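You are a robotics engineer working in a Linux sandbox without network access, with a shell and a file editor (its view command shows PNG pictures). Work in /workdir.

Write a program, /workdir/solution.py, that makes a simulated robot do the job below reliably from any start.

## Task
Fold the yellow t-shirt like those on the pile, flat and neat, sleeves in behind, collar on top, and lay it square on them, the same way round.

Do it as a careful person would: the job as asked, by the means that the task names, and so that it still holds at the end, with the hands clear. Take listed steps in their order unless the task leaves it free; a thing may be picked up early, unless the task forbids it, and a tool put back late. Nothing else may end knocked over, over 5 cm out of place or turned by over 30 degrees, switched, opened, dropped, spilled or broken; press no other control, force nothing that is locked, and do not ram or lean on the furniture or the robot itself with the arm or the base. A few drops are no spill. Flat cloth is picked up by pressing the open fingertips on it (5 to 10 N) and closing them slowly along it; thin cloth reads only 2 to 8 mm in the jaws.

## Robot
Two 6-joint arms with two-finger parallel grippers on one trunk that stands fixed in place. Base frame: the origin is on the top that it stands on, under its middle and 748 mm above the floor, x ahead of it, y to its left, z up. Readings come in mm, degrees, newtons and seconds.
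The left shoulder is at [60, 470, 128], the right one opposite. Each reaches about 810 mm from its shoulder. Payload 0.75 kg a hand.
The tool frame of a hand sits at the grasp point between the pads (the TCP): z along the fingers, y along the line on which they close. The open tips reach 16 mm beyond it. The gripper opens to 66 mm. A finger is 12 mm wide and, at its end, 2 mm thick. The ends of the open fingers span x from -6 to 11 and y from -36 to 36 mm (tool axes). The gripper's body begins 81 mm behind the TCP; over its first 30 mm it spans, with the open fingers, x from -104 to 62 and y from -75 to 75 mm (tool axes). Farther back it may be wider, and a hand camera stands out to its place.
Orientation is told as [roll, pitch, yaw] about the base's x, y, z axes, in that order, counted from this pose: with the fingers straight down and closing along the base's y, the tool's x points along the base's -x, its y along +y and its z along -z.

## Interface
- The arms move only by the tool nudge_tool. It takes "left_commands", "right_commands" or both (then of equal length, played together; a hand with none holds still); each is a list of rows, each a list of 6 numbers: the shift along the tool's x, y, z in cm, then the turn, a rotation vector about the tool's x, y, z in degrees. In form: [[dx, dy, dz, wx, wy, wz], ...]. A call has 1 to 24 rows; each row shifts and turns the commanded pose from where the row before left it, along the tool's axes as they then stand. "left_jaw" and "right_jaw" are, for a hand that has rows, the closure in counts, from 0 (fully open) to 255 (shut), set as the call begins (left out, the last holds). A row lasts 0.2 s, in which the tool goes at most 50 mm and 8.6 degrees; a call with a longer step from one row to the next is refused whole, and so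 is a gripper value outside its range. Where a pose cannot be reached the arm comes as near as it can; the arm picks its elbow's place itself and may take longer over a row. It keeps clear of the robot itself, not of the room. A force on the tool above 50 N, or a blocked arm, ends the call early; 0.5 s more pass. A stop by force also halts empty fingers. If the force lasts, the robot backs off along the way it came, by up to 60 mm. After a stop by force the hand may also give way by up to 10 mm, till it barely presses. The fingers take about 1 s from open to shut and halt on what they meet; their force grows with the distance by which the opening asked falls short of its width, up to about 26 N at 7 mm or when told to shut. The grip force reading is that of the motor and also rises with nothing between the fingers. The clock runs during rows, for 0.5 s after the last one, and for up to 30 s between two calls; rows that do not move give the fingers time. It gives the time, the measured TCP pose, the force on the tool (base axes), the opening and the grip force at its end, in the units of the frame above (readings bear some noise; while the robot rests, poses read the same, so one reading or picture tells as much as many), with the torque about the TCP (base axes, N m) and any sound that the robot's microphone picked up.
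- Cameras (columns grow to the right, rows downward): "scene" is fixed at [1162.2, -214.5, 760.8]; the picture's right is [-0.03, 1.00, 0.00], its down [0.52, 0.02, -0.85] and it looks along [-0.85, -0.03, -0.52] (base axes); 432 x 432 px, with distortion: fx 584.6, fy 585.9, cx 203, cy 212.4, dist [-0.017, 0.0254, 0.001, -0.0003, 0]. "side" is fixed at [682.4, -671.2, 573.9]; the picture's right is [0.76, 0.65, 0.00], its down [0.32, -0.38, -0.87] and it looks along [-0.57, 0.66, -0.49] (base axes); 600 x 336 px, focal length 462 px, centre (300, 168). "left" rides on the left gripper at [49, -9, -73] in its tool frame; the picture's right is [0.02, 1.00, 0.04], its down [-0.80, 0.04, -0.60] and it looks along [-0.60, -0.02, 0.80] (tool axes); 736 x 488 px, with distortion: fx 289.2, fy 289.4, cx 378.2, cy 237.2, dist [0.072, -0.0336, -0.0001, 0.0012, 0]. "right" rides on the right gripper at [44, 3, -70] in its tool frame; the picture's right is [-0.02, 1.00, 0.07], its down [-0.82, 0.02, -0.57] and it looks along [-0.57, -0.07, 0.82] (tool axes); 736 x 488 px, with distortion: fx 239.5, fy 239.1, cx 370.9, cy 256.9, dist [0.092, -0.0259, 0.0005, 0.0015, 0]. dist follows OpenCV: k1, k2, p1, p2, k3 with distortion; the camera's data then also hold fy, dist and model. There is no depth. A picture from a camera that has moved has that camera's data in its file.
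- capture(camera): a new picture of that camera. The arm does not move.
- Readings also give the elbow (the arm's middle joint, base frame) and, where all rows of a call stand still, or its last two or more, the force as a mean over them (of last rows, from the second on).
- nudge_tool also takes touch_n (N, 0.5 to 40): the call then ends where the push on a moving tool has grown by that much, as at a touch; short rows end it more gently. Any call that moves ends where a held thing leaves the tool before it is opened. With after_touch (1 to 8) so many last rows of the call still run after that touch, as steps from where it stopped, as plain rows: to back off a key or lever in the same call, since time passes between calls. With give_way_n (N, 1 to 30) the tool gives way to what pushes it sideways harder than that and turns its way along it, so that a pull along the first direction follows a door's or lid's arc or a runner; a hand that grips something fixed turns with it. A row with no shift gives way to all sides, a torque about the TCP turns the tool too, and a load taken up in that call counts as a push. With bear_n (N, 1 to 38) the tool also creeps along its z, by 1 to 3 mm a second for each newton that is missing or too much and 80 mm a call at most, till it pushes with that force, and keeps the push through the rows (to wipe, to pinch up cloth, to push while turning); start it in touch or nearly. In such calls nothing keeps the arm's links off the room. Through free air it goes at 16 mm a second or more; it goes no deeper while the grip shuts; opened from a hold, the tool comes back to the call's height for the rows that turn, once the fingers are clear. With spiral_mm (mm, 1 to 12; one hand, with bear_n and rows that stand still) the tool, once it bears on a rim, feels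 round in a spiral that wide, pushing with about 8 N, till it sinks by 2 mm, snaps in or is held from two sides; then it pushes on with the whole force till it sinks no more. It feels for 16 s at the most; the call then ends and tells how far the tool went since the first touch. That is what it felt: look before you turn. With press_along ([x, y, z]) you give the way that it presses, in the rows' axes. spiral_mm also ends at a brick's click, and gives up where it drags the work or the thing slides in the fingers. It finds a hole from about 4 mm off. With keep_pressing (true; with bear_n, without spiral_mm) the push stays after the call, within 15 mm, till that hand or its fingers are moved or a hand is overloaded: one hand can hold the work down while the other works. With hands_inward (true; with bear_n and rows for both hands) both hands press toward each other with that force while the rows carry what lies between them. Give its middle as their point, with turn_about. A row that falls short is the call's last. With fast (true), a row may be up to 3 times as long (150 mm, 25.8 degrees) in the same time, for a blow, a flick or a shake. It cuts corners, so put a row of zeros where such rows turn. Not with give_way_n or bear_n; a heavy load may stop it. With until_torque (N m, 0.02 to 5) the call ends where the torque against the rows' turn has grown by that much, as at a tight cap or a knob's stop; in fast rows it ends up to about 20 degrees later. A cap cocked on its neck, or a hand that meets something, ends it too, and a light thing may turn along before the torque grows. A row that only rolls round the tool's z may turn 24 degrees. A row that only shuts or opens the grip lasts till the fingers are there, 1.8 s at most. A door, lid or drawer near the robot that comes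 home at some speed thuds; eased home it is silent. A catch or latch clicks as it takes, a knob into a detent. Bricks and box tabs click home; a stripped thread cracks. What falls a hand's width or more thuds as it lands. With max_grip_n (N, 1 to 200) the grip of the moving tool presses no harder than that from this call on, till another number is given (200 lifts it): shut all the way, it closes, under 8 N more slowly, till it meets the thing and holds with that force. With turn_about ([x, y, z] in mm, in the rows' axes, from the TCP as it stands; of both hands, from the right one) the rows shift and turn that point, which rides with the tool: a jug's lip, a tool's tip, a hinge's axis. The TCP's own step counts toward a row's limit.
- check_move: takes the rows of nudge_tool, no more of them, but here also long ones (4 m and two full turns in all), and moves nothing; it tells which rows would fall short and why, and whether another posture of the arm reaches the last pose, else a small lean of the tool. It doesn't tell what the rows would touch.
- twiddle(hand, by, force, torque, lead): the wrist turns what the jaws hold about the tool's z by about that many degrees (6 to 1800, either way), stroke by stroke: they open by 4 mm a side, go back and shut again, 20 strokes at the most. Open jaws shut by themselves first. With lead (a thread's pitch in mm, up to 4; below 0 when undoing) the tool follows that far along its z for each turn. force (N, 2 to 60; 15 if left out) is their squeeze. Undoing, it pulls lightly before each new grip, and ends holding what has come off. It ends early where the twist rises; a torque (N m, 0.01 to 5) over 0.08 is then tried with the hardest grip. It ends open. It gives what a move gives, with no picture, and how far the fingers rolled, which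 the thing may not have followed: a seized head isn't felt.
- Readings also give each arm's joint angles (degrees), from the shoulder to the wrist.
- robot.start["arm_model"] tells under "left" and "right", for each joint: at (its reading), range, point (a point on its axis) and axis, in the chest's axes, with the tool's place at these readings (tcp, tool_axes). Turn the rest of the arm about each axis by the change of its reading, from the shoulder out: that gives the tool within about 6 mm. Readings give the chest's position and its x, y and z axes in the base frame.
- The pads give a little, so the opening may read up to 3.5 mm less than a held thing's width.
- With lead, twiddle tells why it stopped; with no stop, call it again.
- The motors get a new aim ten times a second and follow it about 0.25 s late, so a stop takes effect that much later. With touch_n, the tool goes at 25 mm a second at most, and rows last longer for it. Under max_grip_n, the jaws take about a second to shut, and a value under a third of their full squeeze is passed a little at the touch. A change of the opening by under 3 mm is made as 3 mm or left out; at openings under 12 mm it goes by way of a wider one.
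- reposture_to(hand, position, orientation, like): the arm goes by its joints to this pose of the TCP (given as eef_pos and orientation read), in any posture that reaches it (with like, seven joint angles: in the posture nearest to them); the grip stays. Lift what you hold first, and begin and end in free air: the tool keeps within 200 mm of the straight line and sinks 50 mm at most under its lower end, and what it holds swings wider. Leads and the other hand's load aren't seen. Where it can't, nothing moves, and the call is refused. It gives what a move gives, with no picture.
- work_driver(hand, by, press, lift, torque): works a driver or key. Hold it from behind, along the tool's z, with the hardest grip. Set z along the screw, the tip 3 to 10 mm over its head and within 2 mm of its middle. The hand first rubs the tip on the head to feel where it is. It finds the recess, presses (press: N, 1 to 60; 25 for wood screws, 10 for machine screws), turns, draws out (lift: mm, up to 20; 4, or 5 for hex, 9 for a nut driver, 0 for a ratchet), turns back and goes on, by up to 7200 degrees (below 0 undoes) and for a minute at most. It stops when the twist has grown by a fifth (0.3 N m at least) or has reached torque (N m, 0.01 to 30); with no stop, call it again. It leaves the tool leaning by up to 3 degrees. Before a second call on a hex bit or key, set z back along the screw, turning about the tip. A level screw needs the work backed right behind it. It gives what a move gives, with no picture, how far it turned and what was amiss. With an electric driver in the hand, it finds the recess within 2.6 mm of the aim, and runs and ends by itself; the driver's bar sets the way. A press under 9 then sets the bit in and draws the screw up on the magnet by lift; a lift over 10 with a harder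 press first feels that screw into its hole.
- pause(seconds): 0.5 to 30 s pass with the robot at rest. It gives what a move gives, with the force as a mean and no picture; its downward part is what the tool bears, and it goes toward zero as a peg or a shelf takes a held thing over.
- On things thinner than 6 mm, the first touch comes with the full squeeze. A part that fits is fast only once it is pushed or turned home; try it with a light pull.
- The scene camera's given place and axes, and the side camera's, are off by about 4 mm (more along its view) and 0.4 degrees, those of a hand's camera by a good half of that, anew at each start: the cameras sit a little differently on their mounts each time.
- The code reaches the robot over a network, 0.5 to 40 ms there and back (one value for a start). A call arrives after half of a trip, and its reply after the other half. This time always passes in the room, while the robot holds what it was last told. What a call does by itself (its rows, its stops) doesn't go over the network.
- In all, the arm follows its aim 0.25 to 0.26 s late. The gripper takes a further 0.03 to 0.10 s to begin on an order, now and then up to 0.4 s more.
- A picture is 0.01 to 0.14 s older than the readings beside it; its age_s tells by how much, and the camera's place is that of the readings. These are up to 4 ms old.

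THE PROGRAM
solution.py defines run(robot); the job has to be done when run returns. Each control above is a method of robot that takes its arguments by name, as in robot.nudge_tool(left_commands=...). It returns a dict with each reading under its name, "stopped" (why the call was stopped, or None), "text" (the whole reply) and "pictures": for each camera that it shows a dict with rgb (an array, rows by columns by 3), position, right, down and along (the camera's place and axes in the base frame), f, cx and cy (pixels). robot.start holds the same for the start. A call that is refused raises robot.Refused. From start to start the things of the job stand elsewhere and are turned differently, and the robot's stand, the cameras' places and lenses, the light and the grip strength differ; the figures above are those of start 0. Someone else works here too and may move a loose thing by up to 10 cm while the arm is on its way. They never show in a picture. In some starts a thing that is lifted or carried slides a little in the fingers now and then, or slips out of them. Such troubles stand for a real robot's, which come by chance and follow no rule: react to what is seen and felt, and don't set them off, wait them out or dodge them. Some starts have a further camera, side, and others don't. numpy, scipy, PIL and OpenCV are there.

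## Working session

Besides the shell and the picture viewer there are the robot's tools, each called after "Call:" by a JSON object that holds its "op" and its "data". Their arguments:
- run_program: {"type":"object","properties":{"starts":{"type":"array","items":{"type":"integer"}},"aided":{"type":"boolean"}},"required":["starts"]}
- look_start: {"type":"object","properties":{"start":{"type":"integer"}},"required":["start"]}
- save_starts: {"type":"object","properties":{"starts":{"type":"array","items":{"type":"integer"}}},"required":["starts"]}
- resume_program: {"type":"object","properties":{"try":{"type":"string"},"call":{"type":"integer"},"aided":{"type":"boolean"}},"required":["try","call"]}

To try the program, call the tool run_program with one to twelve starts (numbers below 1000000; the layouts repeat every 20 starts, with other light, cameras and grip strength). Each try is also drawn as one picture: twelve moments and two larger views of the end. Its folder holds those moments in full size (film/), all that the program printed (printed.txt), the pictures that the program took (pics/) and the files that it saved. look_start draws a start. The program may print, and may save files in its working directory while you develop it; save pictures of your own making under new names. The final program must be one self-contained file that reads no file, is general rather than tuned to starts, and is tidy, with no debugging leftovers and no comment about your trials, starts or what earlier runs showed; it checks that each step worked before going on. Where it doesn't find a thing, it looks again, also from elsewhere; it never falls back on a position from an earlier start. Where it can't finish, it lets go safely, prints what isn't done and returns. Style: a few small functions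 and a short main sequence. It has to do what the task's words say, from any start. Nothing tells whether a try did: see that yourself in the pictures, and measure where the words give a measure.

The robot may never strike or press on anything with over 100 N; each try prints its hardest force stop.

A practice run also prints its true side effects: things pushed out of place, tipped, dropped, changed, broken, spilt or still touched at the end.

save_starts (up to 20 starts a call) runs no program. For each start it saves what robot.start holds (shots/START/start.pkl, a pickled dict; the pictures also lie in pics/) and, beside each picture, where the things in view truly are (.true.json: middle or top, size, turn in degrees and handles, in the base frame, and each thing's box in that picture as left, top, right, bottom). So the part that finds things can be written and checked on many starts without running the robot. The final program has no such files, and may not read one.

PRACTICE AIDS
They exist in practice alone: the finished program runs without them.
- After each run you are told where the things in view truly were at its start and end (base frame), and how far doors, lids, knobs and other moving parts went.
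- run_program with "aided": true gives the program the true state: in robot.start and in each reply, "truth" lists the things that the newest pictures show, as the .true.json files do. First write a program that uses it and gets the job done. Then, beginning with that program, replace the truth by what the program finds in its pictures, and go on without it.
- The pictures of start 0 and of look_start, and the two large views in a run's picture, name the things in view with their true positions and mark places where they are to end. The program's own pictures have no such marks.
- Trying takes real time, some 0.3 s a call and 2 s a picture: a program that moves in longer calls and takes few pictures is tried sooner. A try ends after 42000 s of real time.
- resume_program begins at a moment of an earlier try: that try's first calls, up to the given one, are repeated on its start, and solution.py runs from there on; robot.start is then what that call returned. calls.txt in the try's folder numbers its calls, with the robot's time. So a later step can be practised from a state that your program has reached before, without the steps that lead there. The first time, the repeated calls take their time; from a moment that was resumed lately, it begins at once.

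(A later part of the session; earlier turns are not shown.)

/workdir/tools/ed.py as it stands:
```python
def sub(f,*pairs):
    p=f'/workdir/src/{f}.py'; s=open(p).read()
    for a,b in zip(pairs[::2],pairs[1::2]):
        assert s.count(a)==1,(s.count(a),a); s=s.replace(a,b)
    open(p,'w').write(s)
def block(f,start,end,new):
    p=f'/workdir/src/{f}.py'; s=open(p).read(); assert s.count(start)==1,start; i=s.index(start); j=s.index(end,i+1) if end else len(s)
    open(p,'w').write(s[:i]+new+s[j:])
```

View /workdir/view/b.png

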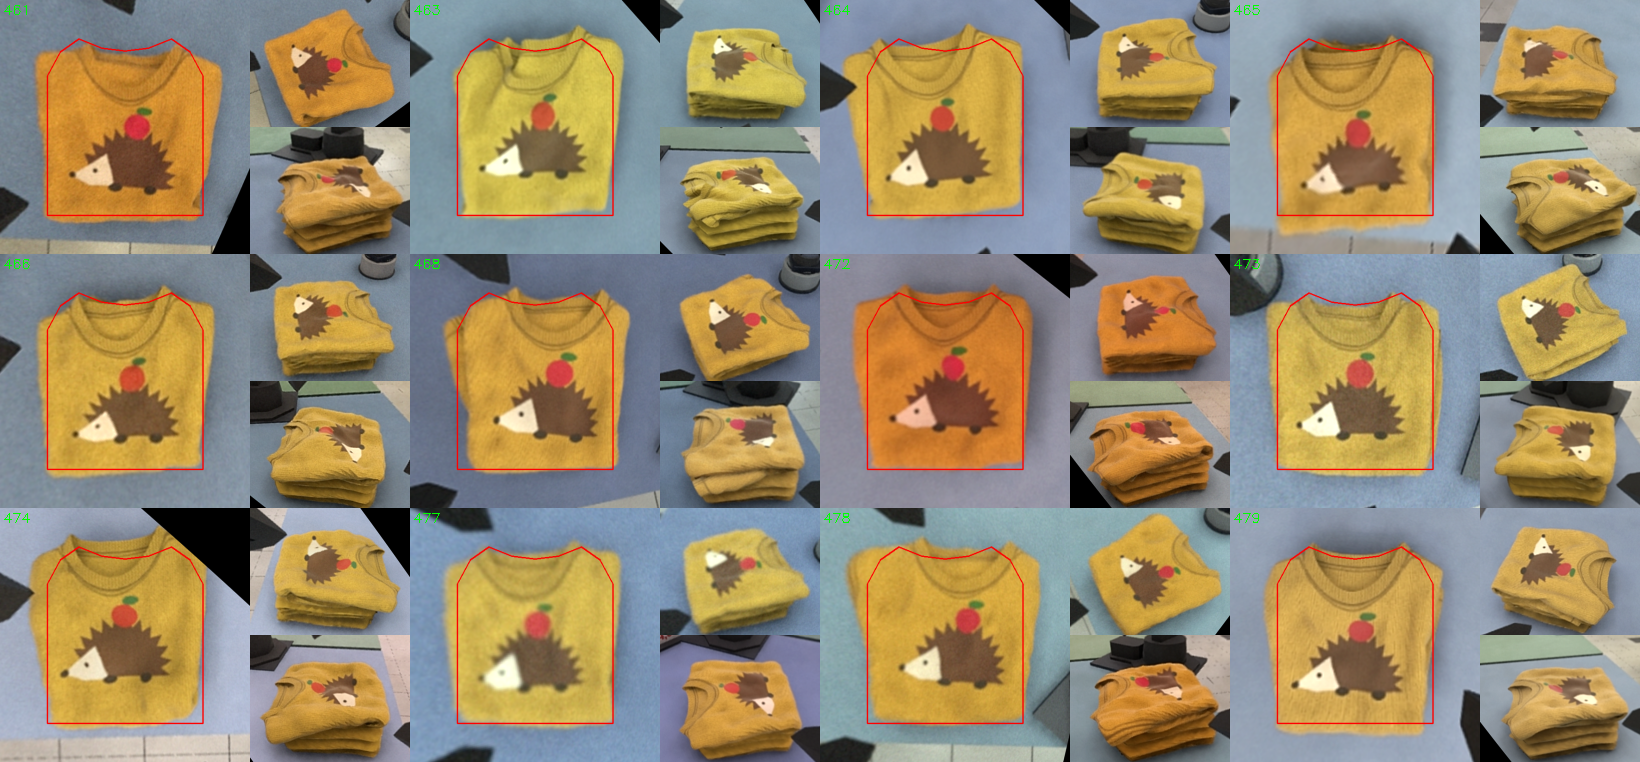

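```bash
cd /workdir && cat build.sh && wc -l src/*.py && cat src/task.py
```

```text
#!/bin/sh
cd /workdir
if [ "$1" = final ]; then cat src/head.py src/motion.py src/vision.py src/shapes.py src/task.py | grep -v '#DBG' > solution.py
else cat src/head.py src/motion.py src/vision.py src/shapes.py src/task.py src/dbg.py src/opts.py > solution.py; fi
python3 -c "import solution" && wc -l solution.py
   58 src/dbg.py
   26 src/exp.py
   16 src/head.py
  261 src/motion.py
    2 src/opts.py
  100 src/shapes.py
  496 src/task.py
  129 src/vision.py
 1088 total
# ---------------------------------------------------------------- the work place

PLATES = np.array([165 - 365j, -170 - 365j, -170 - 575j, 165 - 575j])
SPREAD, ONE_SIDE_IN, STRIP = range(3)
CURL = 15


class Shirt(NamedTuple):
    plan: Plan
    frame: Frame
    stage: int


class Grip(NamedTuple):
    spot: complex
    yaw: float
    tilt: float

    def heel(self):
        """How far the corner of a tilted fingertip reaches below its middle."""
        return 8.5 * abs(spin(self.tilt).imag)


class Landing(NamedTuple):
    """The fingers' tilt and lean, their place from the pile's folded edge, and how much farther out the right hand grips."""
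    tilt: float
    lean: float
    end: complex
    outward: float


class Bench:
    """The arms and what they have found out about the table and the pile."""

    def __init__(self, robot):
        self.robot, self.arms = robot, Arms(robot, self.floor)
        self.table, self.pile_top, self.pile = 0.0, 60.0, None
        self.half_width = self.pile_end = self.pile_print = self.known_table = self.shirt_spot = None

    def floor(self, spots):
        if self.pile is None:
            return self.pile_top + 60
        local = self.pile.local(spots) - 300
        outside = np.maximum(abs(local.real) - 100, abs(local.imag) - 90)
        return np.interp(outside, [15, 45], [self.pile_top + 5, self.table])

    def picture(self, hand):
        picture = self.robot.capture(camera=hand)["pictures"][hand]
        return dbg_view(View(hand, picture, *self.arms.reading(hand)), picture) #DBG
        return View(hand, picture, *self.arms.reading(hand))

    def look(self, hand, spot, height, shots):
        """Views of a spot, one for each (offset of the camera, wrist angle, distance)."""
        views = []
        for shot in shots:
            self.arms.travel({hand: viewpoint(hand, xyz(spot, height), self.floor, *shot)})
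            views.append(self.picture(hand))
        return views

    def plan(self, views, height):
        return Plan(views, self.arms.errors, height)

    def locate(self):
        """Look round till the shirt and the pile are seen; return their rough frames and the views."""
        views = []
        for x, y in ((300, 200), (450, 100), (200, 330), (450, 350)):
            for hand, side in zip(HANDS, (1, -1)):
                views += self.look(hand, x + 1j * side * y, 0, [(0, -90 * side, 520), (0, 90 * side, 520)])
            shirt, shirt_score = self.plan(views, 0).search(SHIRT)
            pile, pile_score = self.plan(views, 45).search(FOLDED, avoid=shirt.at(SHIRT))
            dbg('coarse', shirt, shirt_score, pile, pile_score) #DBG
            if min(shirt_score, pile_score) > 0.4:
                return shirt, pile, views
        raise Setback("the shirt and the pile were not both found")

    def survey(self):
        """Find the shirt and the pile, and calibrate the arms on the shirt's outline."""
        for _ in range(3):
            shirt, pile, views = self.locate()
            for hand, side in (("right", -1), ("left", 1)):
                views += self.look(hand, shirt.at(220), 0, [(150 + 100j * side, 110 * side, 470), (-80j * side, 35 * side, 380),
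                                                            (-170, -35 * side, 500), (230j * side, -110 * side, 450)])
            errors, height, misfit = calibrate(
                views, lambda spots: (beyond(shirt.at(SHIRT), spots) < 45) & (beyond(pile.at(FOLDED), spots) > 40))
            dbg('calib', errors, height, misfit) #DBG
            if misfit < 2:
                self.arms.errors, self.table, self.pile, self.shirt_spot = errors, height - 3, pile, shirt.at(220)
                self.known_table = np.r_[shirt.at(SHIRT), pile.at(FOLDED), PLATES]
                return
        raise Setback("the views of the shirt do not agree")

    def find_print(self, views, frame):
        """The middle of a shirt's print, and the height at which the views agree on it."""
        heights = self.table + np.arange(15.0, 160)
        patch = frame.at(np.dot([1, 1j], combinations(np.arange(222, 360, 3), np.arange(-69, 70, 3))))
        labels = sum(view.labels(self.arms.errors, xyz(patch, heights[:, None])) for view in views)
        best = (labels ** 2).sum(1).argmax()
        return np.average(patch, weights=(labels[best] < 0) + 1e-9), heights[best]

    def pile_views(self):
        return self.look("left", self.pile.at(300), self.pile_top, [(120j, -45, 400), (0, 0, 400), (-120j, 45, 400)])

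    def measure_pile(self):
        """The place, height and size of the pile's top shirt; its print gives the height in stereo."""
        shirt = self.shirt_spot + 130 * spin(np.arange(0, 360, 45))
        for _ in range(3):
            middle, views = self.pile.at(300), self.pile_views()
            pile, score = self.plan(views, self.pile_top - 6).search(FOLDED, avoid=shirt)
            if score < 0.5:
                continue
            self.pile_print, self.pile_top = self.find_print(views, pile)
            plan = self.plan(views, self.pile_top - 6)
            self.pile = plan.fit(pile, *border(FOLDED))
            points, normals = border(FOLDED)
            gaps = plan.edge(self.pile, points, normals, 20)
            self.half_width = 84 + np.nanmean(gaps[abs(normals.imag) > 0.99])
            self.pile_end = 207 - np.nanmedian(gaps[normals.real < -0.99])
            dbg_plan('pile', plan, self.pile, FOLDED, self.pile.at(303), score, self.pile_top, self.half_width, self.pile_end) #DBG
            if abs(self.pile.at(300) - middle) < 60 and np.isfinite(self.half_width + self.pile_end):
                return
        raise Setback("the pile was not found")

    def find_shirt(self, stages):
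        """The shirt on the table and the one of these stages that it is in."""
        views = []
        for hand, wrists in (("right", (-90, 90)), ("right", (45, -45)), ("left", (-60, 60))):
            views += self.look(hand, self.shirt_spot, self.table, [(0, wrist, 520) for wrist in wrists])
            plan = self.plan(views, self.table + 7)
            found = [(*plan.search(self.outline(stage), avoid=self.pile.at(FOLDED)), stage) for stage in stages]
            frame, score, stage = max(found, key=lambda match: match[1])
            points, normals = border(self.outline(stage))
            if stage == ONE_SIDE_IN:
                frame = plan.fit(frame, points[points.imag < 70], normals[points.imag < 70])
            seen = np.mean(plan.cloth(frame.at(points)) != 0)
            dbg_edges(plan, frame, stage) #DBG
            dbg_plan('shirt', plan, frame, self.outline(stage), stage, seen, np.round([100 * f[1] for f in found])) #DBG
            if score > 0.5:
                self.shirt_spot = frame.at(220)
                if seen > 0.98 or hand == "left":
                    return Shirt(plan, frame, stage)
        raise Setback("the shirt does not lie spread out on the table")

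    def outline(self, stage):
        return trimmed(*[self.half_width] * stage)

    def crowding(self, spots):
        """By how much outlines overlap the pile or the robot's feet, or leave the known part of the table."""
        over = [30 - beyond(self.pile.at(FOLDED), spots), 70 - abs(spots), -0.5 * beyond(PLATES, spots),
                0.5 * (beyond(self.known_table, spots) - 35)]
        return np.maximum(over, 0).max(-1).sum(0)

    def best_grip(self, hand, spot, ridge, turn=0.0, other=None):
        """Cost and grip of the easiest pinch along a ridge from which the hand can still turn by that much."""
        twist, flip, tilt = combinations(np.arange(-30, 31, 10), (0, 180), np.arange(-30, 46, 7.5))
        yaw = np.asarray(ridge)[..., None] + twist + flip
        tip, axes = xyz(np.asarray(spot)[..., None], self.table + 5), attitude(yaw, tilt)
        wrist = inverse(hand, tip, axes)[0][..., 5]
        cost = (sum(20 * strain(hand, tip + [0, 0, rise], axes, self.floor, other) for rise in (0, 45))
                + 5 * np.maximum(abs(wrist - turn) - 150, 0) + 0.1 * abs(wrist - turn / 2) + abs(tilt) + twist ** 2 / 12)
        best = cost.argmin(-1)
        return cost.min(-1), Grip(spot, ridge + (twist + flip)[best], tilt[best])

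    def line_grips(self, spots, turn=0.0):
        """Grips for both hands along the line through their spots, with room between the arms."""
        ridge = np.angle(spots["right"] - spots["left"], deg=True)
        right = self.best_grip("right", spots["right"], ridge, turn)[1]
        balls, radii = arm_balls("right", xyz(right.spot, self.table + 25), attitude(right.yaw, right.tilt))
        dbg('cost', self.best_grip("left", spots["left"], ridge, turn, (balls, radii + 10))[0]) #DBG
        return {"left": self.best_grip("left", spots["left"], ridge, turn, (balls, radii + 10))[1], "right": right}

    def approach(self, plan, grips):
        """Bring the hands over their spots and make sure that the shirt still lies as in the plan."""
        self.arms.travel({hand: (xyz(grip.spot, self.table + 55), attitude(grip.yaw, grip.tilt)) for hand, grip in grips.items()})
        self.arms.sent.update({hand: self.arms.reading(hand) for hand in grips if self.arms.lag(hand) > 18})
        patch = np.dot([1, 1j], combinations(np.arange(-140, 141, 5), np.arange(-140, 141, 5)))
        spots = np.concatenate([grip.spot + patch for grip in grips.values()])
        expected = np.fix(1.01 * plan.cloth(spots + 18 * spin(np.arange(0, 360, 45))[:, None]).mean(0))
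        agreement = self.plan([self.picture(hand) for hand in grips], self.table + 10).cloth(spots) * expected
        agreement = agreement[(agreement != 0) & (beyond(self.pile.at(FOLDED), spots) > 40)]
        dbg('close look', np.mean(agreement < 0), grips) #DBG
        if (agreement < 0).sum() > 0.2 * len(agreement):
            raise Setback("the shirt is no longer where it was seen")

    def press(self, grips, opening, forces):
        """Lower the fingertips till they press on the cloth with these forces."""
        arms, forces = self.arms, dict(zip(HANDS, forces))
        give = {hand: softness(hand, grip.spot) for hand, grip in grips.items()}
        arms.follow({hand: [(xyz(grip.spot, self.table + (3 if forces[hand] else 7) + grip.heel() - forces[hand] * give[hand]),
                             attitude(grip.yaw, grip.tilt))] for hand, grip in grips.items()}, 10, opening)
        for _ in range(4):
            lack = {hand: forces[hand] - arms.readings[hand + "_force"][2] for hand in grips if forces[hand]}
            if all(-6 < value < 2.5 for value in lack.values()):
                break
            arms.follow({hand: [arms.aim(hand, -np.clip(lack[hand] * give[hand], -6, 7))] for hand in lack})

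    def pinch(self, plan, grips, opening, thickness):
        """Press the open fingertips on the cloth and close them along it; again and harder where they take too little."""
        self.approach(plan, grips)
        for force in (12, 15, 17):
            self.arms.set_fingers(grips, opening)
            self.press(grips, opening, (force, force))
            self.arms.set_fingers(grips, 0)
            grips = {hand: grip for hand, grip in grips.items() if self.arms.width(hand) < thickness}
            if not grips:
                return
            opening = min(opening + 6, 66)
        if min(map(self.arms.width, grips)) < 1:
            raise Setback("a pinch took no cloth")

    def feel_table(self, grips):
        """Correct the table's height by that of the fingertips which press on it."""
        heights = [self.arms.shifted(hand, self.arms.reading(hand), 1)[0][2] - grip.heel() for hand, grip in grips.items()]
        dbg('felt', np.array(heights) - self.table) #DBG
        self.table += np.clip(np.mean(heights) - 3 - self.table, -8, 4)

    def paths(self, grips, keys, spread=1.0, curl=0.0, firmness=1.0):
        """Poses of both hands for keys of (spot between them, turn, height, lean, the lean's weight).

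        With a positive lean the fingers point to the left of the line from the right hand to the left.
        """
        left, right = grips["left"].spot, grips["right"].spot
        keys = np.array([((left + right) / 2, 0, self.table + 4, 0, 0.1), *keys], complex)
        steps = [np.linspace(a, b, 2 + int(np.linalg.norm((b - a)[:3] * [1, 3, 1]) / 45))[1:] for a, b in zip(keys, keys[1:])]
        middle, *rest = np.concatenate([keys[:1], *steps]).T
        turn, height, lean, weight = np.real(rest)
        paths, others, begun = {}, [None] * len(turn), np.minimum(np.arange(len(turn)) / 3, 1)
        for hand, grip in grips.items():
            tips = xyz(middle + (grip.spot - middle[0]) * spin(turn) * (1 + (spread - 1) * begun), height)
            way = np.sign((spin(grip.yaw) / (left - right)).real)
            wishes = [(0, grip.tilt + curl * share, way * value) for value, share in zip(lean, begun)]
            weights = [(50, 50, 50)] + [(4 * firmness, 1.5 * firmness, value) for value in weight[1:]]
            paths[hand] = list(zip(tips, lean_along(hand, tips, grip.yaw + turn, wishes, weights, self.floor, others)))
            others = [arm_balls(hand, *pose) for pose in paths[hand]]
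        return {hand: path[1:] for hand, path in paths.items()}

    def carry(self, paths, step=32):
        self.arms.follow(paths, step)
        dbg_snap(self) #DBG
        if min(map(self.arms.width, paths)) < 1:
            raise Setback("the cloth slipped out of a hand")

    def release(self, opening=26, distance=35):
        """Open the fingers, draw them back and lift them."""
        arms = self.arms
        rises = {hand: 2 + 20 * softness(hand, complex(*arms.aim(hand)[0][:2])) ** 2 for hand in HANDS}
        arms.follow({hand: [arms.aim(hand, rise)] for hand, rise in rises.items()}, max(rises.values()) / 4, opening)
        poses = {hand: arms.aim(hand) for hand in HANDS}
        arms.follow({hand: [(tip - distance * axes[:, 2] + [0, 0, rise], axes) for rise in (rises[hand], 40)]
                     for hand, (tip, axes) in poses.items()}, 20)

    def let_go(self):
        """Lower what the hands still hold as far as is safe, and release it."""
        if min(map(self.arms.width, HANDS)) < 12:
            paths = {}
            for hand in HANDS:
                tip, axes = self.arms.aim(hand)
                tips = tip - np.linspace(0, 1, 12)[:, None] * [0, 0, max(0, tip[2] - self.floor(complex(*tip[:2])) - 30)]
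                paths[hand] = [(tips[np.argmin(30 * strain(hand, tips, axes, self.floor) + tips[:, 2])], axes)]
            self.arms.follow(paths, 25)
            self.release()


# ---------------------------------------------------------------- the folds

def fold_line(shirt, across):
    """The spots for the left hand (at the hem) and the right (at the shoulder) on a line along the shirt.

    The line runs a little inward toward the hem, so that the lower half hides under the upper one.
    """
    spots = {}
    for hand, end, way in (("left", 0.93j * across, -1), ("right", 372 + 1.035j * across, 1)):
        frame = shirt.plan.fit_near(shirt.frame, SHIRT, end - 26 * way - 26j) if shirt.stage == SPREAD else shirt.frame
        gaps = shirt.plan.edge(frame, end + 1j * np.arange(-8, 9, 4), way, 110)
        if np.isnan(gaps).all():
            raise Setback("the end of a fold line was not seen")
        spots[hand] = frame.at(end + way * (np.nanmedian(gaps) - 26))
    dbg('line', [shirt.frame.local(spot) for spot in spots.values()]) #DBG
    return spots


def turned_over(shirt):
    """A part of the left side that lies turned over: a frame on its crease that points to where it belongs, and its depth."""
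    cells = np.arange(0, 400, 4)[:, None] + 1j * np.arange(0, 240, 4)
    whole, mark = (cv2.fillPoly(np.zeros(cells.shape), [np.int32(xyz(corners)[:, 1::-1] / 4)], 1) for corners in (SHIRT, PRINT))
    whole, cloth = ndimage.binary_erosion(whole, iterations=2), shirt.plan.cloth(shirt.frame.at(cells)) >= 0
    parts, count = ndimage.label(whole & ~cloth & ~ndimage.binary_dilation(mark, iterations=3))
    part = max((parts == label for label in range(1, count + 2)), key=np.sum)
    crease, missing = cells[ndimage.binary_dilation(part) & whole & cloth], cells[part]
    dbg('missing', len(missing), len(crease)) #DBG
    if not 10 < len(crease) < len(missing) / 5:
        return None
    way = 1j * np.sqrt(((crease - crease.mean()) ** 2).sum())
    way *= np.sign(((missing.mean() - crease.mean()) / way).real) / abs(way)
    local = (missing - crease.mean()) / way
    foot = crease.mean() + 1j * way * np.average(local.imag, weights=local.real ** 2)
    dbg('flap', foot, np.angle(way, deg=True), local.real.max()) #DBG
    if local.real.max() < 55:
        return None
    return Frame(shirt.frame.at(foot), shirt.frame.angle + np.angle(way, deg=True)), local.real.max() + 10


def stroke_open(bench, shirt, crease, depth, clearance):
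    """Hold the shirt down with one hand and brush the turned-over part outward with the other."""
    spots = {"right": crease.at(np.array([-depth - 100])), "left": crease.at(np.linspace(-depth - 5, 0.4 * depth, 5))}
    yaw, tilt = combinations(np.arange(0, 360, 15), np.arange(-37.5, 46, 7.5))
    axes, grips, other = attitude(yaw, tilt), {}, None
    for hand, way in (("right", 1), ("left", -1)):
        tips = xyz(spots[hand], bench.table + np.array([[8], [55], [90]])).reshape(-1, 1, 3)
        best = np.argmin(strain(hand, tips, axes, bench.floor, other).sum(0) + 5 * (tilt < 0)
                         + 20 * np.linalg.norm(axes[..., 2] - attitude(crease.angle, 30 * way)[:, 2], axis=1))
        dbg(hand, strain(hand, tips, axes[best], bench.floor, other).ravel()) #DBG
        grips[hand], other = Grip(spots[hand][0], yaw[best], tilt[best]), arm_balls(hand, tips[0, 0], axes[best])
    bench.approach(shirt.plan, grips)
    bench.press(grips, 16, (0, 8))
    tips = xyz(spots["left"], bench.table + clearance + grips["left"].heel() + np.array([0, 0, 1, 8, 20]))
    bench.arms.follow({"left": [(tip, axes[best]) for tip in tips]}, 14)
    dbg_snap(bench) #DBG
    bench.release()


def folding_place(bench):
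    """Where to lay the shirt with its first side tucked in, so that the arms can do all the folds."""
    x, y, angle = combinations(np.arange(195, 376, 18), np.arange(-240, -59, 18), np.arange(-135, -82, 7.5))
    frames = Frame(x + 1j * y - MIDDLE * spin(angle), angle)
    cost = 10 * bench.crowding(frames.at(border(bench.outline(ONE_SIDE_IN))[0][::3, None]).T)
    for hand, along, way in (("left", 26, -1), ("right", 351, 1)):
        cost += bench.best_grip(hand, frames.at(along - 90j), angle)[0]
        for edge in (1, -1):
            tips = xyz(frames.at(along + 80j * edge), bench.table + 15)
            cost += 0.7 * np.min([strain(hand, tips, attitude(angle + flip, 0, roll * edge), bench.floor)
                                  for flip, roll in ((0, -40), (180, 40))], 0)
        cost += 20 * strain(hand, xyz(frames.at(MIDDLE + 12 + 50j * way), bench.table + np.array([[5], [60]])),
                            attitude(angle - 90 * way, 42), bench.floor).max(0)
    dbg('place', frames.at(MIDDLE)[cost.argmin()], frames.angle[cost.argmin()], cost.min()) #DBG
    return Frame(frames.origin[cost.argmin()], angle[cost.argmin()])


def tuck_left_side(bench, shirt):
    """Lift the shirt by a line along its left side, turn it and lay it down on the part beyond the line."""
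    across = bench.half_width + 5.5
    spots, goal = fold_line(shirt, across), folding_place(bench)
    line, start = spots["right"] - spots["left"], sum(spots.values()) / 2
    angle = np.angle(line, deg=True)
    turn = wrap(goal.angle - angle + 90) - 90
    grips = bench.line_grips(spots, turn)
    keys = [(start - 1j * spin(angle) * back, share * turn, bench.table + height, 0, 0.1)
            for back, share, height in ((18, 0, 80), (78, 0.15, 300))]
    keys += [(goal.at(188 + 1j * (across - back)), turn, bench.table + height, lean, weight)
             for back, height, lean, weight in ((255, across + 258, 0, 0.1), (310, across + 222, 0, 0.1), (205, 150, 10, 0.1),
                                                (65, 25, 40, 0.3), (8, 14, 45, 1))]
    paths = bench.paths(grips, keys, spread=max(1, 315 / abs(line)) + 0.025, firmness=2)
    bench.pinch(shirt.plan, grips, 54, 2.7)
    bench.carry(paths, 35)
    bench.release()


def tuck_right_side(bench, shirt):
    """Raise the right side by its fold line till the sleeve hangs free, and lay it back on the sleeve.

    Where the left fold fell too far in, the line is set farther out, so that the strip gets the pile's width.
    """
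    left = shirt.plan.edge(shirt.frame, np.arange(160, 221, 10) + 1j * bench.half_width, 1j, 45)
    spots = fold_line(shirt, np.median(np.clip(np.nan_to_num(left, nan=-7), -11, 4)) - 4 - bench.half_width)
    angle = np.angle(spots["right"] - spots["left"], deg=True)
    grips = bench.line_grips(spots)
    bench.pinch(shirt.plan, grips, 54, 2.7)
    bench.feel_table(grips)
    keys = [(sum(spots.values()) / 2 + 1j * spin(angle) * back, 0, bench.table + height, -lean, weight)
            for back, height, lean, weight in ((18, 50, 0, 0.1), (140, 170, 0, 0.1), (120, 115, 20, 0.3),
                                               (56, 40, 45, 1.5), (28, 23, 45, 2), (5, 17, 45, 2))]
    bench.carry(bench.paths(grips, keys, spread=1.0125), 30)
    bench.release()


def measure_strip(bench, shirt):
    """A frame on the middle line of the strip, with the collar where the outline has it, and the strip's half width."""
    plan, along = shirt.plan, np.arange(150.0, 351, 10)
    points, normals = border(bench.outline(STRIP))
    sides = abs(normals.imag) > 0.99
    frame = plan.fit(shirt.frame, points[sides], normals[sides], (15, 15))
    left, right = (np.nanmedian(plan.edge(frame, along + 1j * side * bench.half_width, 1j * side, 40)) for side in (1, -1))
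    neck = np.nanmedian(plan.edge(frame, NECK + 1j * np.arange(-20, 21, 5), 1, 40))
    dbg('strip', left, right, neck, frame.angle - shirt.frame.angle) #DBG
    if not np.isfinite(left + right + neck):
        raise Setback("the edges of the folded sides were not seen")
    return Frame(frame.at(neck + 0.5j * (left - right)), frame.angle), bench.half_width + (left + right) / 2


def best_landing(bench, half):
    """How to hold the strip over the pile with the hands that far from its middle, as the right arm's reach allows.

    The more the fingers point forward, the farther the fold falls ahead of them when they open.
    """
    tilt, lean, short, outward = combinations((37.5, 45), np.arange(-60, 46, 7.5), np.arange(0, 19, 3), np.arange(0, 19, 3))
    end = np.interp(lean, (-60, 45), (37, 21)) + short * (0.5 + 1j)
    tips = xyz(bench.pile.at(bench.pile_end + end + 1j * (half + outward)), bench.pile_top + 31)
    best = np.argmin(30 * strain("right", tips, attitude(bench.pile.angle - 90, tilt + CURL, lean), bench.floor)
                     + 3 * tilt - lean + 15 * short + 3 * outward)
    dbg('landing', tilt[best], lean[best], end[best], outward[best]) #DBG
    return Landing(tilt[best], lean[best], end[best], outward[best])


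def way_to_pile(bench, fold, landing):
    """Keys that peel the strip off the table by its fold, carry it to the pile and lay it down from the collar's end."""
    _, lean, end, outward = landing
    turn, top, early = wrap(bench.pile.angle - fold.angle) + 3, bench.pile_top, min(0, lean / 3)
    keys = [(fold.at(ahead), 0, bench.table + height, ahead / 3, 0.1) for ahead, height in ((18, 50), (90, 160), (81, 230))]
    keys.append((fold.at(-50), 0.15 * turn, top + 220, 0, 0.3))
    for back, height, share, weight in ((193, 218, 0, 0.3), (190, 195, 0, 0.3), (188, 168, 0, 0.3), (104, 112, 0.3, 0.3),
                                        (44 + end.real / 2, 58, 0.8, 0.5), (end.real, 31, 1, 3)):
        spot = bench.pile.at(bench.pile_end + back + 1j * (end.imag + outward * (share - 0.5) + 3))
        keys.append((spot, turn, top + height, early + share * (lean - early), weight))
    return keys


def fold_onto_pile(bench, shirt):
    """Lift the strip by its middle and lay it on the pile with the lower half underneath."""
    frame, half_width = measure_strip(bench, shirt)
    half = max(38, 48 + 1.7 * (half_width - 84))
    landing = best_landing(bench, half)
    fold = Frame(frame.at(bench.pile_end - 5 - min(landing.lean, 0) / 6 + 0.5j * landing.outward), frame.angle)
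    grips = {hand: Grip(fold.at(1j * way * (half + landing.outward / 2)), fold.angle - 90 * way, landing.tilt)
             for hand, way in zip(HANDS, (-1, 1))}
    paths = bench.paths(grips, way_to_pile(bench, fold, landing), spread=1 + 3.5 / half, curl=CURL, firmness=4)
    hanging = max(index for index, (tip, _) in enumerate(paths["left"]) if tip[2] > bench.pile_top + 190)
    bench.pinch(shirt.plan, grips, 64, 5.4)
    bench.carry({hand: path[:hanging + 1] for hand, path in paths.items()})
    bench.carry({hand: bench.arms.against_sag(hand, path[hanging:]) for hand, path in paths.items()})
    bench.release(38, 55)


def pat_flat(bench):
    """Press the air out of the shirt on the pile with the open fingertips."""
    along, across, height = combinations((335, 280, 228), (-20, 20), (60, 13, 13, 60))
    tips = xyz(bench.pile.at(along + 1j * across), bench.pile_top + height)
    axes = min(attitude(bench.pile.angle + np.array([0, 180])), key=lambda way: strain("left", tips, way, bench.floor).sum())
    bench.arms.travel({"left": (tips[0], axes)})
    bench.arms.follow({"left": [(tip, axes) for tip in tips]}, 14)


def fold_shirt(bench):
    """Look at the shirt and do the step that its state calls for, till it lies on the pile."""
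    stages, strokes = {SPREAD}, 0
    for _ in range(10):
        try:
            bench.let_go()
            shirt = bench.find_shirt(stages)
            flap = shirt.stage == SPREAD and strokes < 3 and turned_over(shirt)
            if flap:
                strokes += 1
                stroke_open(bench, shirt, *flap, clearance=9 - 2 * strokes)
            elif shirt.stage == SPREAD:
                stages.add(ONE_SIDE_IN)
                tuck_left_side(bench, shirt)
            elif shirt.stage == ONE_SIDE_IN:
                stages.add(STRIP)
                tuck_right_side(bench, shirt)
            else:
                bench.measure_pile()
                return fold_onto_pile(bench, shirt)
        except Setback as setback:
            print("Setback:", setback)
            dbg('SETBACK', setback) #DBG
    raise Setback("the shirt is not folded onto the pile")


def check_pile(bench):
    """Make sure that the shirt lies face up and square on the pile."""
    views = bench.pile_views()
    spot, height = bench.find_print(views, bench.pile)
    gaps = bench.plan(views, (bench.pile_top + height) / 2).edge(bench.pile, *border(FOLDED), 60)
    dbg('print', bench.pile.local(spot) - bench.pile.local(bench.pile_print), height - bench.pile_top, np.nanmax(gaps)) #DBG
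    dbg_truth(bench); dbg_end(bench) #DBG
    if height < bench.pile_top + 8 or abs(spot - bench.pile_print) > 35:
        raise Setback("the shirt does not lie face up on the middle of the pile")
    if np.sum(gaps > 31) > 2:
        raise Setback("the shirt sticks out over the edge of the pile")


def run(robot):
    bench = Bench(robot)
    dbg_start(bench) #DBG
    try:
        bench.survey()
        bench.measure_pile()
        fold_shirt(bench)
        bench.look("left", bench.pile.at(300), bench.pile_top, [(0, 0, 400)]); dbg_truth(bench) #DBG
        pat_flat(bench)
        check_pile(bench)
    except (Setback, robot.Refused, ValueError) as setback:
        print("Not done:", setback)
    try:
        bench.let_go()
        bench.arms.travel({})
    except (Setback, robot.Refused) as setback:
        print("The hands are not parked:", setback)
```

```bash
cd /workdir && cat src/head.py src/motion.py src/opts.py; cat tools/final.py; ls; ls tries 2>/dev/null | tail -5
```

```text
"""Fold a t-shirt with two arms and lay it on the pile of folded ones.

The shirt stays face up. Both hands pinch it on a fold line and lay it down so that the part beyond
the line ends up underneath: one side, then the other, then the lower half, which is done on the pile.
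Places on the table are complex numbers (x + iy, mm); in the shirt's own frame the real part runs from
the middle of the hem to the collar and the imaginary part to the left.
"""
import re
from typing import NamedTuple

import cv2
import numpy as np
from scipy import ndimage
from scipy.spatial import ConvexHull, cKDTree
from scipy.spatial.transform import Rotation

# ---------------------------------------------------------------- geometry and arms

HANDS = ("left", "right")
SHOULDER = {"left": np.array([60.0, 470.0, 128.0]), "right": np.array([60.0, -470.0, 128.0])}
UPPER_ARM, FOREARM, HAND, ELBOW_SET = 305.9, 300.0, 199.7, 11.3
TIP = np.array([2.5, 0.0, 16.0])
HAND_BALLS = np.array([[0, 0, -55, 25], [45, 0, -85, 22], [-78, 0, -102, 40], [0, 52, -100, 32],
                       [0, -52, -100, 32], [0, 0, -145, 42], [0, 0, -200, 42]], float)
JOINT_RANGE = np.array([[-172, -100, 16, -172, -100, -172], [172, 69, 175, 172, 124, 172]])
LEANS = (np.arange(-45, 46, 7.5), np.arange(-45, 76, 7.5), np.arange(-75, 76, 7.5))


class Setback(Exception):
    """A step did not work."""


class Frame(NamedTuple):
    origin: complex
    angle: float

    def at(self, local):
        return self.origin + spin(self.angle) * local

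    def local(self, spot):
        return (spot - self.origin) / spin(self.angle)


def spin(degrees):
    return np.exp(1j * np.radians(degrees))


def wrap(degrees):
    return (degrees + 180) % 360 - 180


def xyz(spot, z=0.0):
    return np.stack(np.broadcast_arrays(np.real(spot), np.imag(spot), z), -1)


def combinations(*ranges):
    return [axis.ravel() for axis in np.meshgrid(*ranges, indexing="ij")]


def stacked(poses):
    return map(np.array, zip(*poses))


def about(axis, degrees):
    """Rotation matrices about a base axis (0, 1, 2) for an array of angles."""
    a = np.radians(np.asarray(degrees, float))
    i, j = (axis + 1) % 3, (axis + 2) % 3
    m = np.zeros(a.shape + (3, 3))
    m[..., axis, axis] = 1
    m[..., i, i] = m[..., j, j] = np.cos(a)
    m[..., j, i], m[..., i, j] = np.sin(a), -np.sin(a)
    return m


def attitude(yaw, tilt=0.0, roll=0.0):
    """Tool axes for a pinched ridge along yaw; the fingers point along it by tilt, to its left by roll."""
    return about(2, yaw) @ about(0, roll) @ about(1, 180 - np.asarray(tilt, float))


def forward(hand, q):
    """Fingertip position and tool axes for six joint angles."""
    waist = about(2, q[0])
    forearm = waist @ about(1, q[1] + q[2])
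    axes = forearm @ about(2, q[3]) @ about(1, q[4]) @ about(2, q[5])
    wrist = SHOULDER[hand] + UPPER_ARM * (waist @ about(1, q[1] + ELBOW_SET))[:, 2] + FOREARM * forearm[:, 2]
    return wrist + axes @ (TIP + [0, 0, HAND]), axes


def inverse(hand, tip, axes):
    """Joint angles, elbow and shoulder-to-wrist distance for fingertip poses."""
    w = tip - axes @ (TIP + [0, 0, HAND]) - SHOULDER[hand]
    span = np.linalg.norm(w, axis=-1)
    waist = np.degrees(np.arctan2(w[..., 1], w[..., 0]))
    line = np.degrees(np.arccos(w[..., 2] / span))

    def corner(near, far):
        return np.degrees(np.arccos(np.clip((near ** 2 + span ** 2 - far ** 2) / (2 * near * span), -1, 1)))

    upper, fore = line - corner(UPPER_ARM, FOREARM), line + corner(FOREARM, UPPER_ARM)
    m = np.swapaxes(about(2, waist) @ about(1, fore), -1, -2) @ axes
    wrist = np.degrees([np.arctan2(m[..., 1, 2], m[..., 0, 2]), np.arccos(np.clip(m[..., 2, 2], -1, 1)),
                        np.arctan2(m[..., 2, 1], -m[..., 2, 0])])
    elbow = SHOULDER[hand] + UPPER_ARM * (about(2, waist) @ about(1, upper))[..., 2]
    return np.stack([waist, upper - ELBOW_SET, fore - upper + ELBOW_SET, *wrist], -1), elbow, span


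def arm_balls(hand, tip, axes, elbow=None):
    """Centres and radii of balls that cover the hand and the forearm."""
    elbow = inverse(hand, tip, axes)[1] if elbow is None else elbow
    balls = np.asarray(tip)[..., None, :] + (HAND_BALLS[:, :3] - TIP) @ np.swapaxes(axes, -1, -2)
    wrist = balls[..., -1:, :]
    forearm = wrist + np.linspace(0.2, 1, 5)[:, None] * (elbow[..., None, :] - wrist)
    return np.concatenate([balls, forearm], -2), np.r_[HAND_BALLS[:, 3], 40, 36, 32, 40, 48]


def clash(first, second):
    """By how much two arms' balls come too near to each other."""
    gaps = np.linalg.norm(first[0][..., None, :] - second[0][..., None, :, :], axis=-1) - first[1][:, None] - second[1]
    return np.maximum(12 - gaps.min((-1, -2)), 0)


def strain(hand, tip, axes, floor, other=None):
    """By how much (mm or degrees) poses pass the arm's limits or come too near to anything; 0 is fine."""
    q, elbow, span = inverse(hand, tip, axes)
    balls, radii = arm_balls(hand, tip, axes, elbow)
    spots, bottom = balls[..., 0] + 1j * balls[..., 1], balls[..., 2] - radii
    mast = abs(spots) - radii - np.interp(bottom, [50, 70, 140], [58, 40, 25])
    own_base = abs(spots[..., :7] - complex(*SHOULDER[hand][:2])) - radii[:7] - 95
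    over = [span - 600, q[..., 1] - 67, -70 - q[..., 1], q[..., 2] - 172, abs(q[..., 3]) - 115,
            12 - q[..., 4], q[..., 4] - 119, abs(q[..., 5]) - 165,
            (floor(spots) + 10 - bottom).max(-1), 8 - mast.min(-1), -own_base.min(-1)]
    return np.maximum(over, 0).sum(0) + (0 if other is None else clash((balls, radii), other))


def lean_along(hand, tips, yaws, wishes, weights, floor, others):
    """Tool axes along a path: the smoothest (twist, tilt, roll) that keep near the wishes and within reach."""
    grid = np.stack(np.meshgrid(*LEANS, indexing="ij"), -1)
    turned = attitude(*np.moveaxis(grid, -1, 0))
    totals, wrist = [], None
    for tip, yaw, wish, weight, other in zip(tips, yaws, wishes, weights, others):
        cost = ((grid - wish) ** 2 * weight).sum(-1) + 3000 * strain(hand, tip, about(2, yaw) @ turned, floor, other)
        wrists = inverse(hand, tip, about(2, yaw) @ turned)[0][..., 5]
        if totals:
            before = totals[-1]
            for axis, values in enumerate(LEANS):
                jump = 4 * (values[:, None] - values) ** 2
                before = np.moveaxis((np.moveaxis(before, axis, -1)[..., None, :] + jump).min(-1), -1, axis)
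            cost += before + 1e6 * (abs(wrists - wrist) > 120)
        totals.append(cost)
        wrist = wrists.flat[cost.argmin()]
    grid, leans = grid.reshape(-1, 3), []
    for total in totals[::-1]:
        jump = 4 * ((grid - leans[-1]) ** 2).sum(-1) if leans else 0
        leans.append(grid[np.argmin(total.ravel() + jump)])
    twist, tilt, roll = np.transpose(leans[::-1])
    dbg(hand, 'leans', [tuple(int(x) for x in l) for l in leans[::3][::-1]], 'strain', strain(hand, tips, attitude(yaws + twist, tilt, roll), floor).max().round()) #DBG
    return attitude(yaws + twist, tilt, roll)


def softness(hand, spot):
    """By how many mm a newton lifts the hand at that spot."""
    return 1 / (0.5 + 2e5 / abs(spot - complex(*SHOULDER[hand][:2])) ** 2)


def in_steps(paths, step):
    """The paths from their first poses on, cut into equally many steps that are short enough for a row."""
    poses = {hand: [] for hand in paths}
    for legs in zip(*(zip(path, path[1:]) for path in paths.values())):
        turns = [Rotation.from_matrix(b[1] @ a[1].T).as_rotvec() for a, b in legs]
        count = int(0.999 + max(1, *(np.linalg.norm(b[0] - a[0]) / step for a, b in legs),
                                *(np.degrees(np.linalg.norm(turn)) / 8.4 for turn in turns)))
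        for hand, (a, b), turn in zip(paths, legs, turns):
            poses[hand] += [(a[0] + share * (b[0] - a[0]), Rotation.from_rotvec(share * turn).as_matrix() @ a[1])
                            for share in np.arange(1, count + 1) / count]
    return poses


PARKED = {"left": (np.array([330.0, 430.0, 280.0]), attitude(0)), "right": (np.array([330.0, -520.0, 280.0]), attitude(0))}


class Arms:
    """Both arms, moved by absolute fingertip poses that are corrected for the joints' errors."""

    def __init__(self, robot, floor):
        self.robot, self.floor = robot, floor
        self.errors = {hand: np.zeros(12) for hand in HANDS}
        self.readings = dict(robot.pause(seconds=0.5))
        self.sent = {hand: self.reading(hand) for hand in HANDS}

    def reading(self, hand):
        axes = Rotation.from_euler("xyz", self.readings[hand + "_orientation"], degrees=True).as_matrix() @ attitude(0)
        return np.array(self.readings[hand + "_eef_pos"]) + axes @ TIP, axes

    def shifted(self, hand, pose, sign):
        """The true pose for one that the motors read (sign 1), or the reverse (-1), kept within the joints' range."""
        return forward(hand, np.clip(inverse(hand, *pose)[0] + sign * self.errors[hand][:6], *JOINT_RANGE))

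    def aim(self, hand, rise=0.0):
        tip, axes = self.shifted(hand, self.sent[hand], 1)
        return tip + [0, 0, rise], axes

    def follow(self, paths, step=45.0, opening=None):
        """Pass through the poses, all hands in step."""
        paths = {hand: [self.shifted(hand, pose, -1) for pose in path] for hand, path in paths.items()}
        for _ in range(9):
            paths = in_steps({hand: [self.sent[hand], *path] for hand, path in paths.items()}, step)
            done = self.nudge({hand: path[:24] for hand, path in paths.items()}, opening)
            paths = {hand: path[done:] for hand, path in paths.items()}
            if not any(paths.values()):
                return
        raise Setback("an arm could not follow its path")

    def nudge(self, poses, opening):
        """Send one call and return how many of its rows ran."""
        args = {}
        for hand, path in poses.items():
            args[hand + "_commands"] = [
                [*(r0.T @ (p1 - r1 @ TIP - p0 + r0 @ TIP) / 10).tolist(),
                 *Rotation.from_matrix(r0.T @ r1).as_rotvec(degrees=True).tolist()]
                for (p0, r0), (p1, r1) in zip([self.sent[hand], *path], path)]
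            if opening is not None:
                args[hand + "_jaw"] = int(round(255 * (1 - opening / 66)))
        self.readings.update(self.robot.nudge_tool(**args))
        shortfalls = re.findall(r"(left|right) hand out of reach.*?row (\d+).*?short by ([\d.]+) mm", self.readings["text"])
        rows = min([*map(len, poses.values()), *(int(row) for _, row, _ in shortfalls)])
        self.sent.update({hand: path[rows - 1] for hand, path in poses.items()})
        log_move(self, poses) #DBG
        if self.readings["stopped"] or any(self.lag(hand) > 40 for hand in poses):
            self.sent.update({hand: self.reading(hand) for hand in poses})
            raise Setback(self.readings["stopped"] or "an arm did not get where it was sent")
        self.sent.update({hand: self.reading(hand) for hand, _, short in shortfalls if float(short) > 5})
        return rows

    def set_fingers(self, hands, opening):
        self.nudge({hand: [self.sent[hand]] * 9 for hand in hands}, opening)

    def width(self, hand):
        return self.readings[hand + "_grip_width"]

    def lag(self, hand):
        return np.linalg.norm(self.reading(hand)[0] - self.sent[hand][0])

    def against_sag(self, hand, path):
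        """The path, shifted to make up for what the hand now lacks, less and less toward its end."""
        lack = self.sent[hand][0] - self.reading(hand)[0] + [0, 0, 5 * softness(hand, complex(*path[0][0][:2]))]
        return [(tip + share * lack, axes) for (tip, axes), share in zip(path, 1 - np.linspace(0, 1, len(path)) ** 2)]

    def raised(self, hand, pose):
        """Joint angles for the pose, lifted clear of what lies on the table as far as the arm allows."""
        tips = pose[0] + np.linspace(0, 1, 8)[:, None] * [0, 0, max(0, 160 - pose[0][2])]
        return inverse(hand, tips[np.argmin(30 * strain(hand, tips, pose[1], self.floor) - tips[:, 2])], pose[1])[0]

    def route(self, hand, goal, aside):
        """Poses up, across and down to the goal; aside, the hand turns while the arm is swung outward."""
        first, last = self.raised(hand, self.aim(hand)), self.raised(hand, goal)
        joints = np.linspace(first, last, 4)
        if aside:
            joints[1:3] = first, last
            joints[1:3, 0] = -25 * np.sign(SHOULDER[hand][1])
        joints = [first, *(q for a, b in zip(joints, joints[1:]) for q in np.linspace(a, b, 4)[1:])]
        return [forward(hand, q) for q in joints] + [goal]

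    def travel(self, goals):
        """Move the empty, open hands to their goals; a hand with none is parked."""
        goals, options = {**PARKED, **goals}, []
        for aside in ((0, 0), (0, 1), (1, 0), (1, 1)):
            paths = {hand: self.route(hand, goals[hand], way) for hand, way in zip(HANDS, aside)}
            risk = sum(strain(hand, *stacked(path[1:-2]), self.floor).sum() for hand, path in paths.items())
            for waits in ((0, 0), (0, 10), (10, 0)):
                timed = {hand: [self.aim(hand)] * wait + path + path[-1:] * (max(waits) - wait)
                         for (hand, path), wait in zip(paths.items(), waits)}
                (balls, radii), right = (arm_balls(hand, *stacked(path)) for hand, path in timed.items())
                options.append((risk + 3 * clash((balls, radii + 15), right).max() + 8 * sum(aside) + sum(waits), timed))
        dbg('travel', [round(o[0]) for o in options]) if options[0][0] > 8 else 0 #DBG
        self.follow(min(options, key=lambda option: option[0])[1], opening=66)


BASE={}
OPTS={}
"""rectify the last pile views of final-build runs; measure the outline in the frame of the pile as seen before"""
import sys,glob,re,os,json,cv2,numpy as np
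sys.path.insert(0,'/workdir'); sys.path.insert(0,'/workdir/tools')
import solution as S
from sheet import sheet
from segcmp import pic,TIP,AX
from fake import truth
from scipy import ndimage
def view(f):
    v=S.View('left',pic(f),TIP,AX); k=json.load(open(f[:-4]+'.json'))
    v.pose=lambda e:(np.array(k['position']),np.array([k['right'],k['down'],k['along']]).T); v.bgr=cv2.imread(f); return v
def warp(v,P):
    eye,ax=v.pose(0); uv=np.nan_to_num(v.pixels((P-eye)@ax),nan=-9).astype(np.float32); im=cv2.remap(v.bgr,uv,None,2)
    return np.clip(im*(215/np.percentile(im.max(2),92)),0,255).astype(np.uint8)
ims=[];L=[]
for d in [d for r in sys.argv[1].split(',') for d in sorted(glob.glob(f'/workdir/runs/{r}_*'),key=lambda d:int(d.split('start')[1]))]:
    n=int(d.split('start')[1])
    if sys.argv[2:] and str(n) not in sys.argv[2:]: continue
    fs=[f for f in sorted(glob.glob(d+'/pics/*.png')) if f.endswith(('left.png','right.png'))]
    if os.path.exists(d+'/log.txt'): fs=fs[:-4]
    last=max(i for i,f in enumerate(fs) if f.endswith('right.png'))
    if len(fs)-last<4: print(n,'no end views'); continue
    b,a=view(fs[last-3]),view(fs[-2]); z=truth(n)[1]['centre'][2]
    pb=S.Plan([b],0,z+4); P=truth(n)[1]; c=complex(*P['centre'][:2])
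    g=S.CORNER+S.CELL*(np.arange(S.CELLS[0])[:,None]+1j*np.arange(S.CELLS[1])); pb.cells[abs(g-c)>230]=-1
    F=pb.search(S.FOLDED)[0]; pa=S.Plan([a],0,z+22)
    Lc=np.arange(135,-135,-.5)[:,None]+1j*np.arange(135,-135,-.5); W=F.at(Lc+303)
    m=ndimage.binary_fill_holes(pa.cloth(W)>0); lb,_=ndimage.label(m); m=lb==lb[270,270]; q=Lc[m]
    e=[q.real.max(),q.real.min(),q.imag.max(),q.imag.min()]; w=m.sum(1)/2; rows=np.flatnonzero(w)
    print(n,'size %d x %d'%(e[2]-e[3],e[0]-e[1]),'edges vs box: collar %+d fold %+d left %+d right %+d'%(e[0]-99.5,-e[1]-99.5,e[2]-90,-e[3]-90),'widths',w[rows[[70,len(rows)//2,-50]]],'fill %.2f'%(m.sum()/4/(e[2]-e[3])/(e[0]-e[1])),open(d+'/printed.txt').read().strip().replace('\n',' | '))
    im=warp(a,S.xyz(W,z+22)); cv2.rectangle(im,(90,71),(450,469),(0,0,255),2)
    s=[]
    for f in (fs[-3],fs[-1]):
        v=view(f); eye,_=v.pose(0); dd=S.xyz(F.at(303),z+10)-eye; r=np.cross(dd,[0,0,1]); r/=np.linalg.norm(r); u=np.cross(dd,r); u/=np.linalg.norm(u); t=np.arange(-150,150,.6)
        s.append(cv2.resize(warp(v,eye+dd+t[None,:,None]*r+t[50:-50,None,None]*u),(160,125),interpolation=cv2.INTER_AREA))
    ims.append(np.hstack([cv2.resize(im,(250,250),interpolation=cv2.INTER_AREA),np.vstack(s)])); L.append(str(n))
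sheet(ims,'/workdir/view/b.png',min(4,len(ims)),410,L)
build.sh
exp.sh
lib0.py
log.txt
pics
runs
shots
solution.py
src
src_old
start0
tools
view
```

```bash
cd /workdir && cp -r src /tmp/src_033 && python3 - <<'E'
exec(open('tools/ed.py').read())
sub('task','372 + 1.035j * across','372 + 1.015j * across','across = bench.half_width + 5.5','across = bench.half_width + 4.5','nan=-7), -11, 4)) - 4 - bench.half_width','nan=-8), -12, 3)) - 2 - bench.half_width')
E
./build.sh final && grep -n "dbg\|DBG\|truth\|log_move" solution.py; grep -n "1.015j\|+ 4.5\|nan=-8" solution.py; awk 'length>140' solution.py | wc -l; python3 -m pyflakes solution.py 2>&1 | head
```

```text
975 solution.py
763:    for hand, end, way in (("left", 0.93j * across, -1), ("right", 372 + 1.015j * across, 1)):
826:    across = bench.half_width + 4.5
849:    spots = fold_line(shirt, np.median(np.clip(np.nan_to_num(left, nan=-8), -12, 3)) - 2 - bench.half_width)
0
python3.13: No module named pyflakes
```

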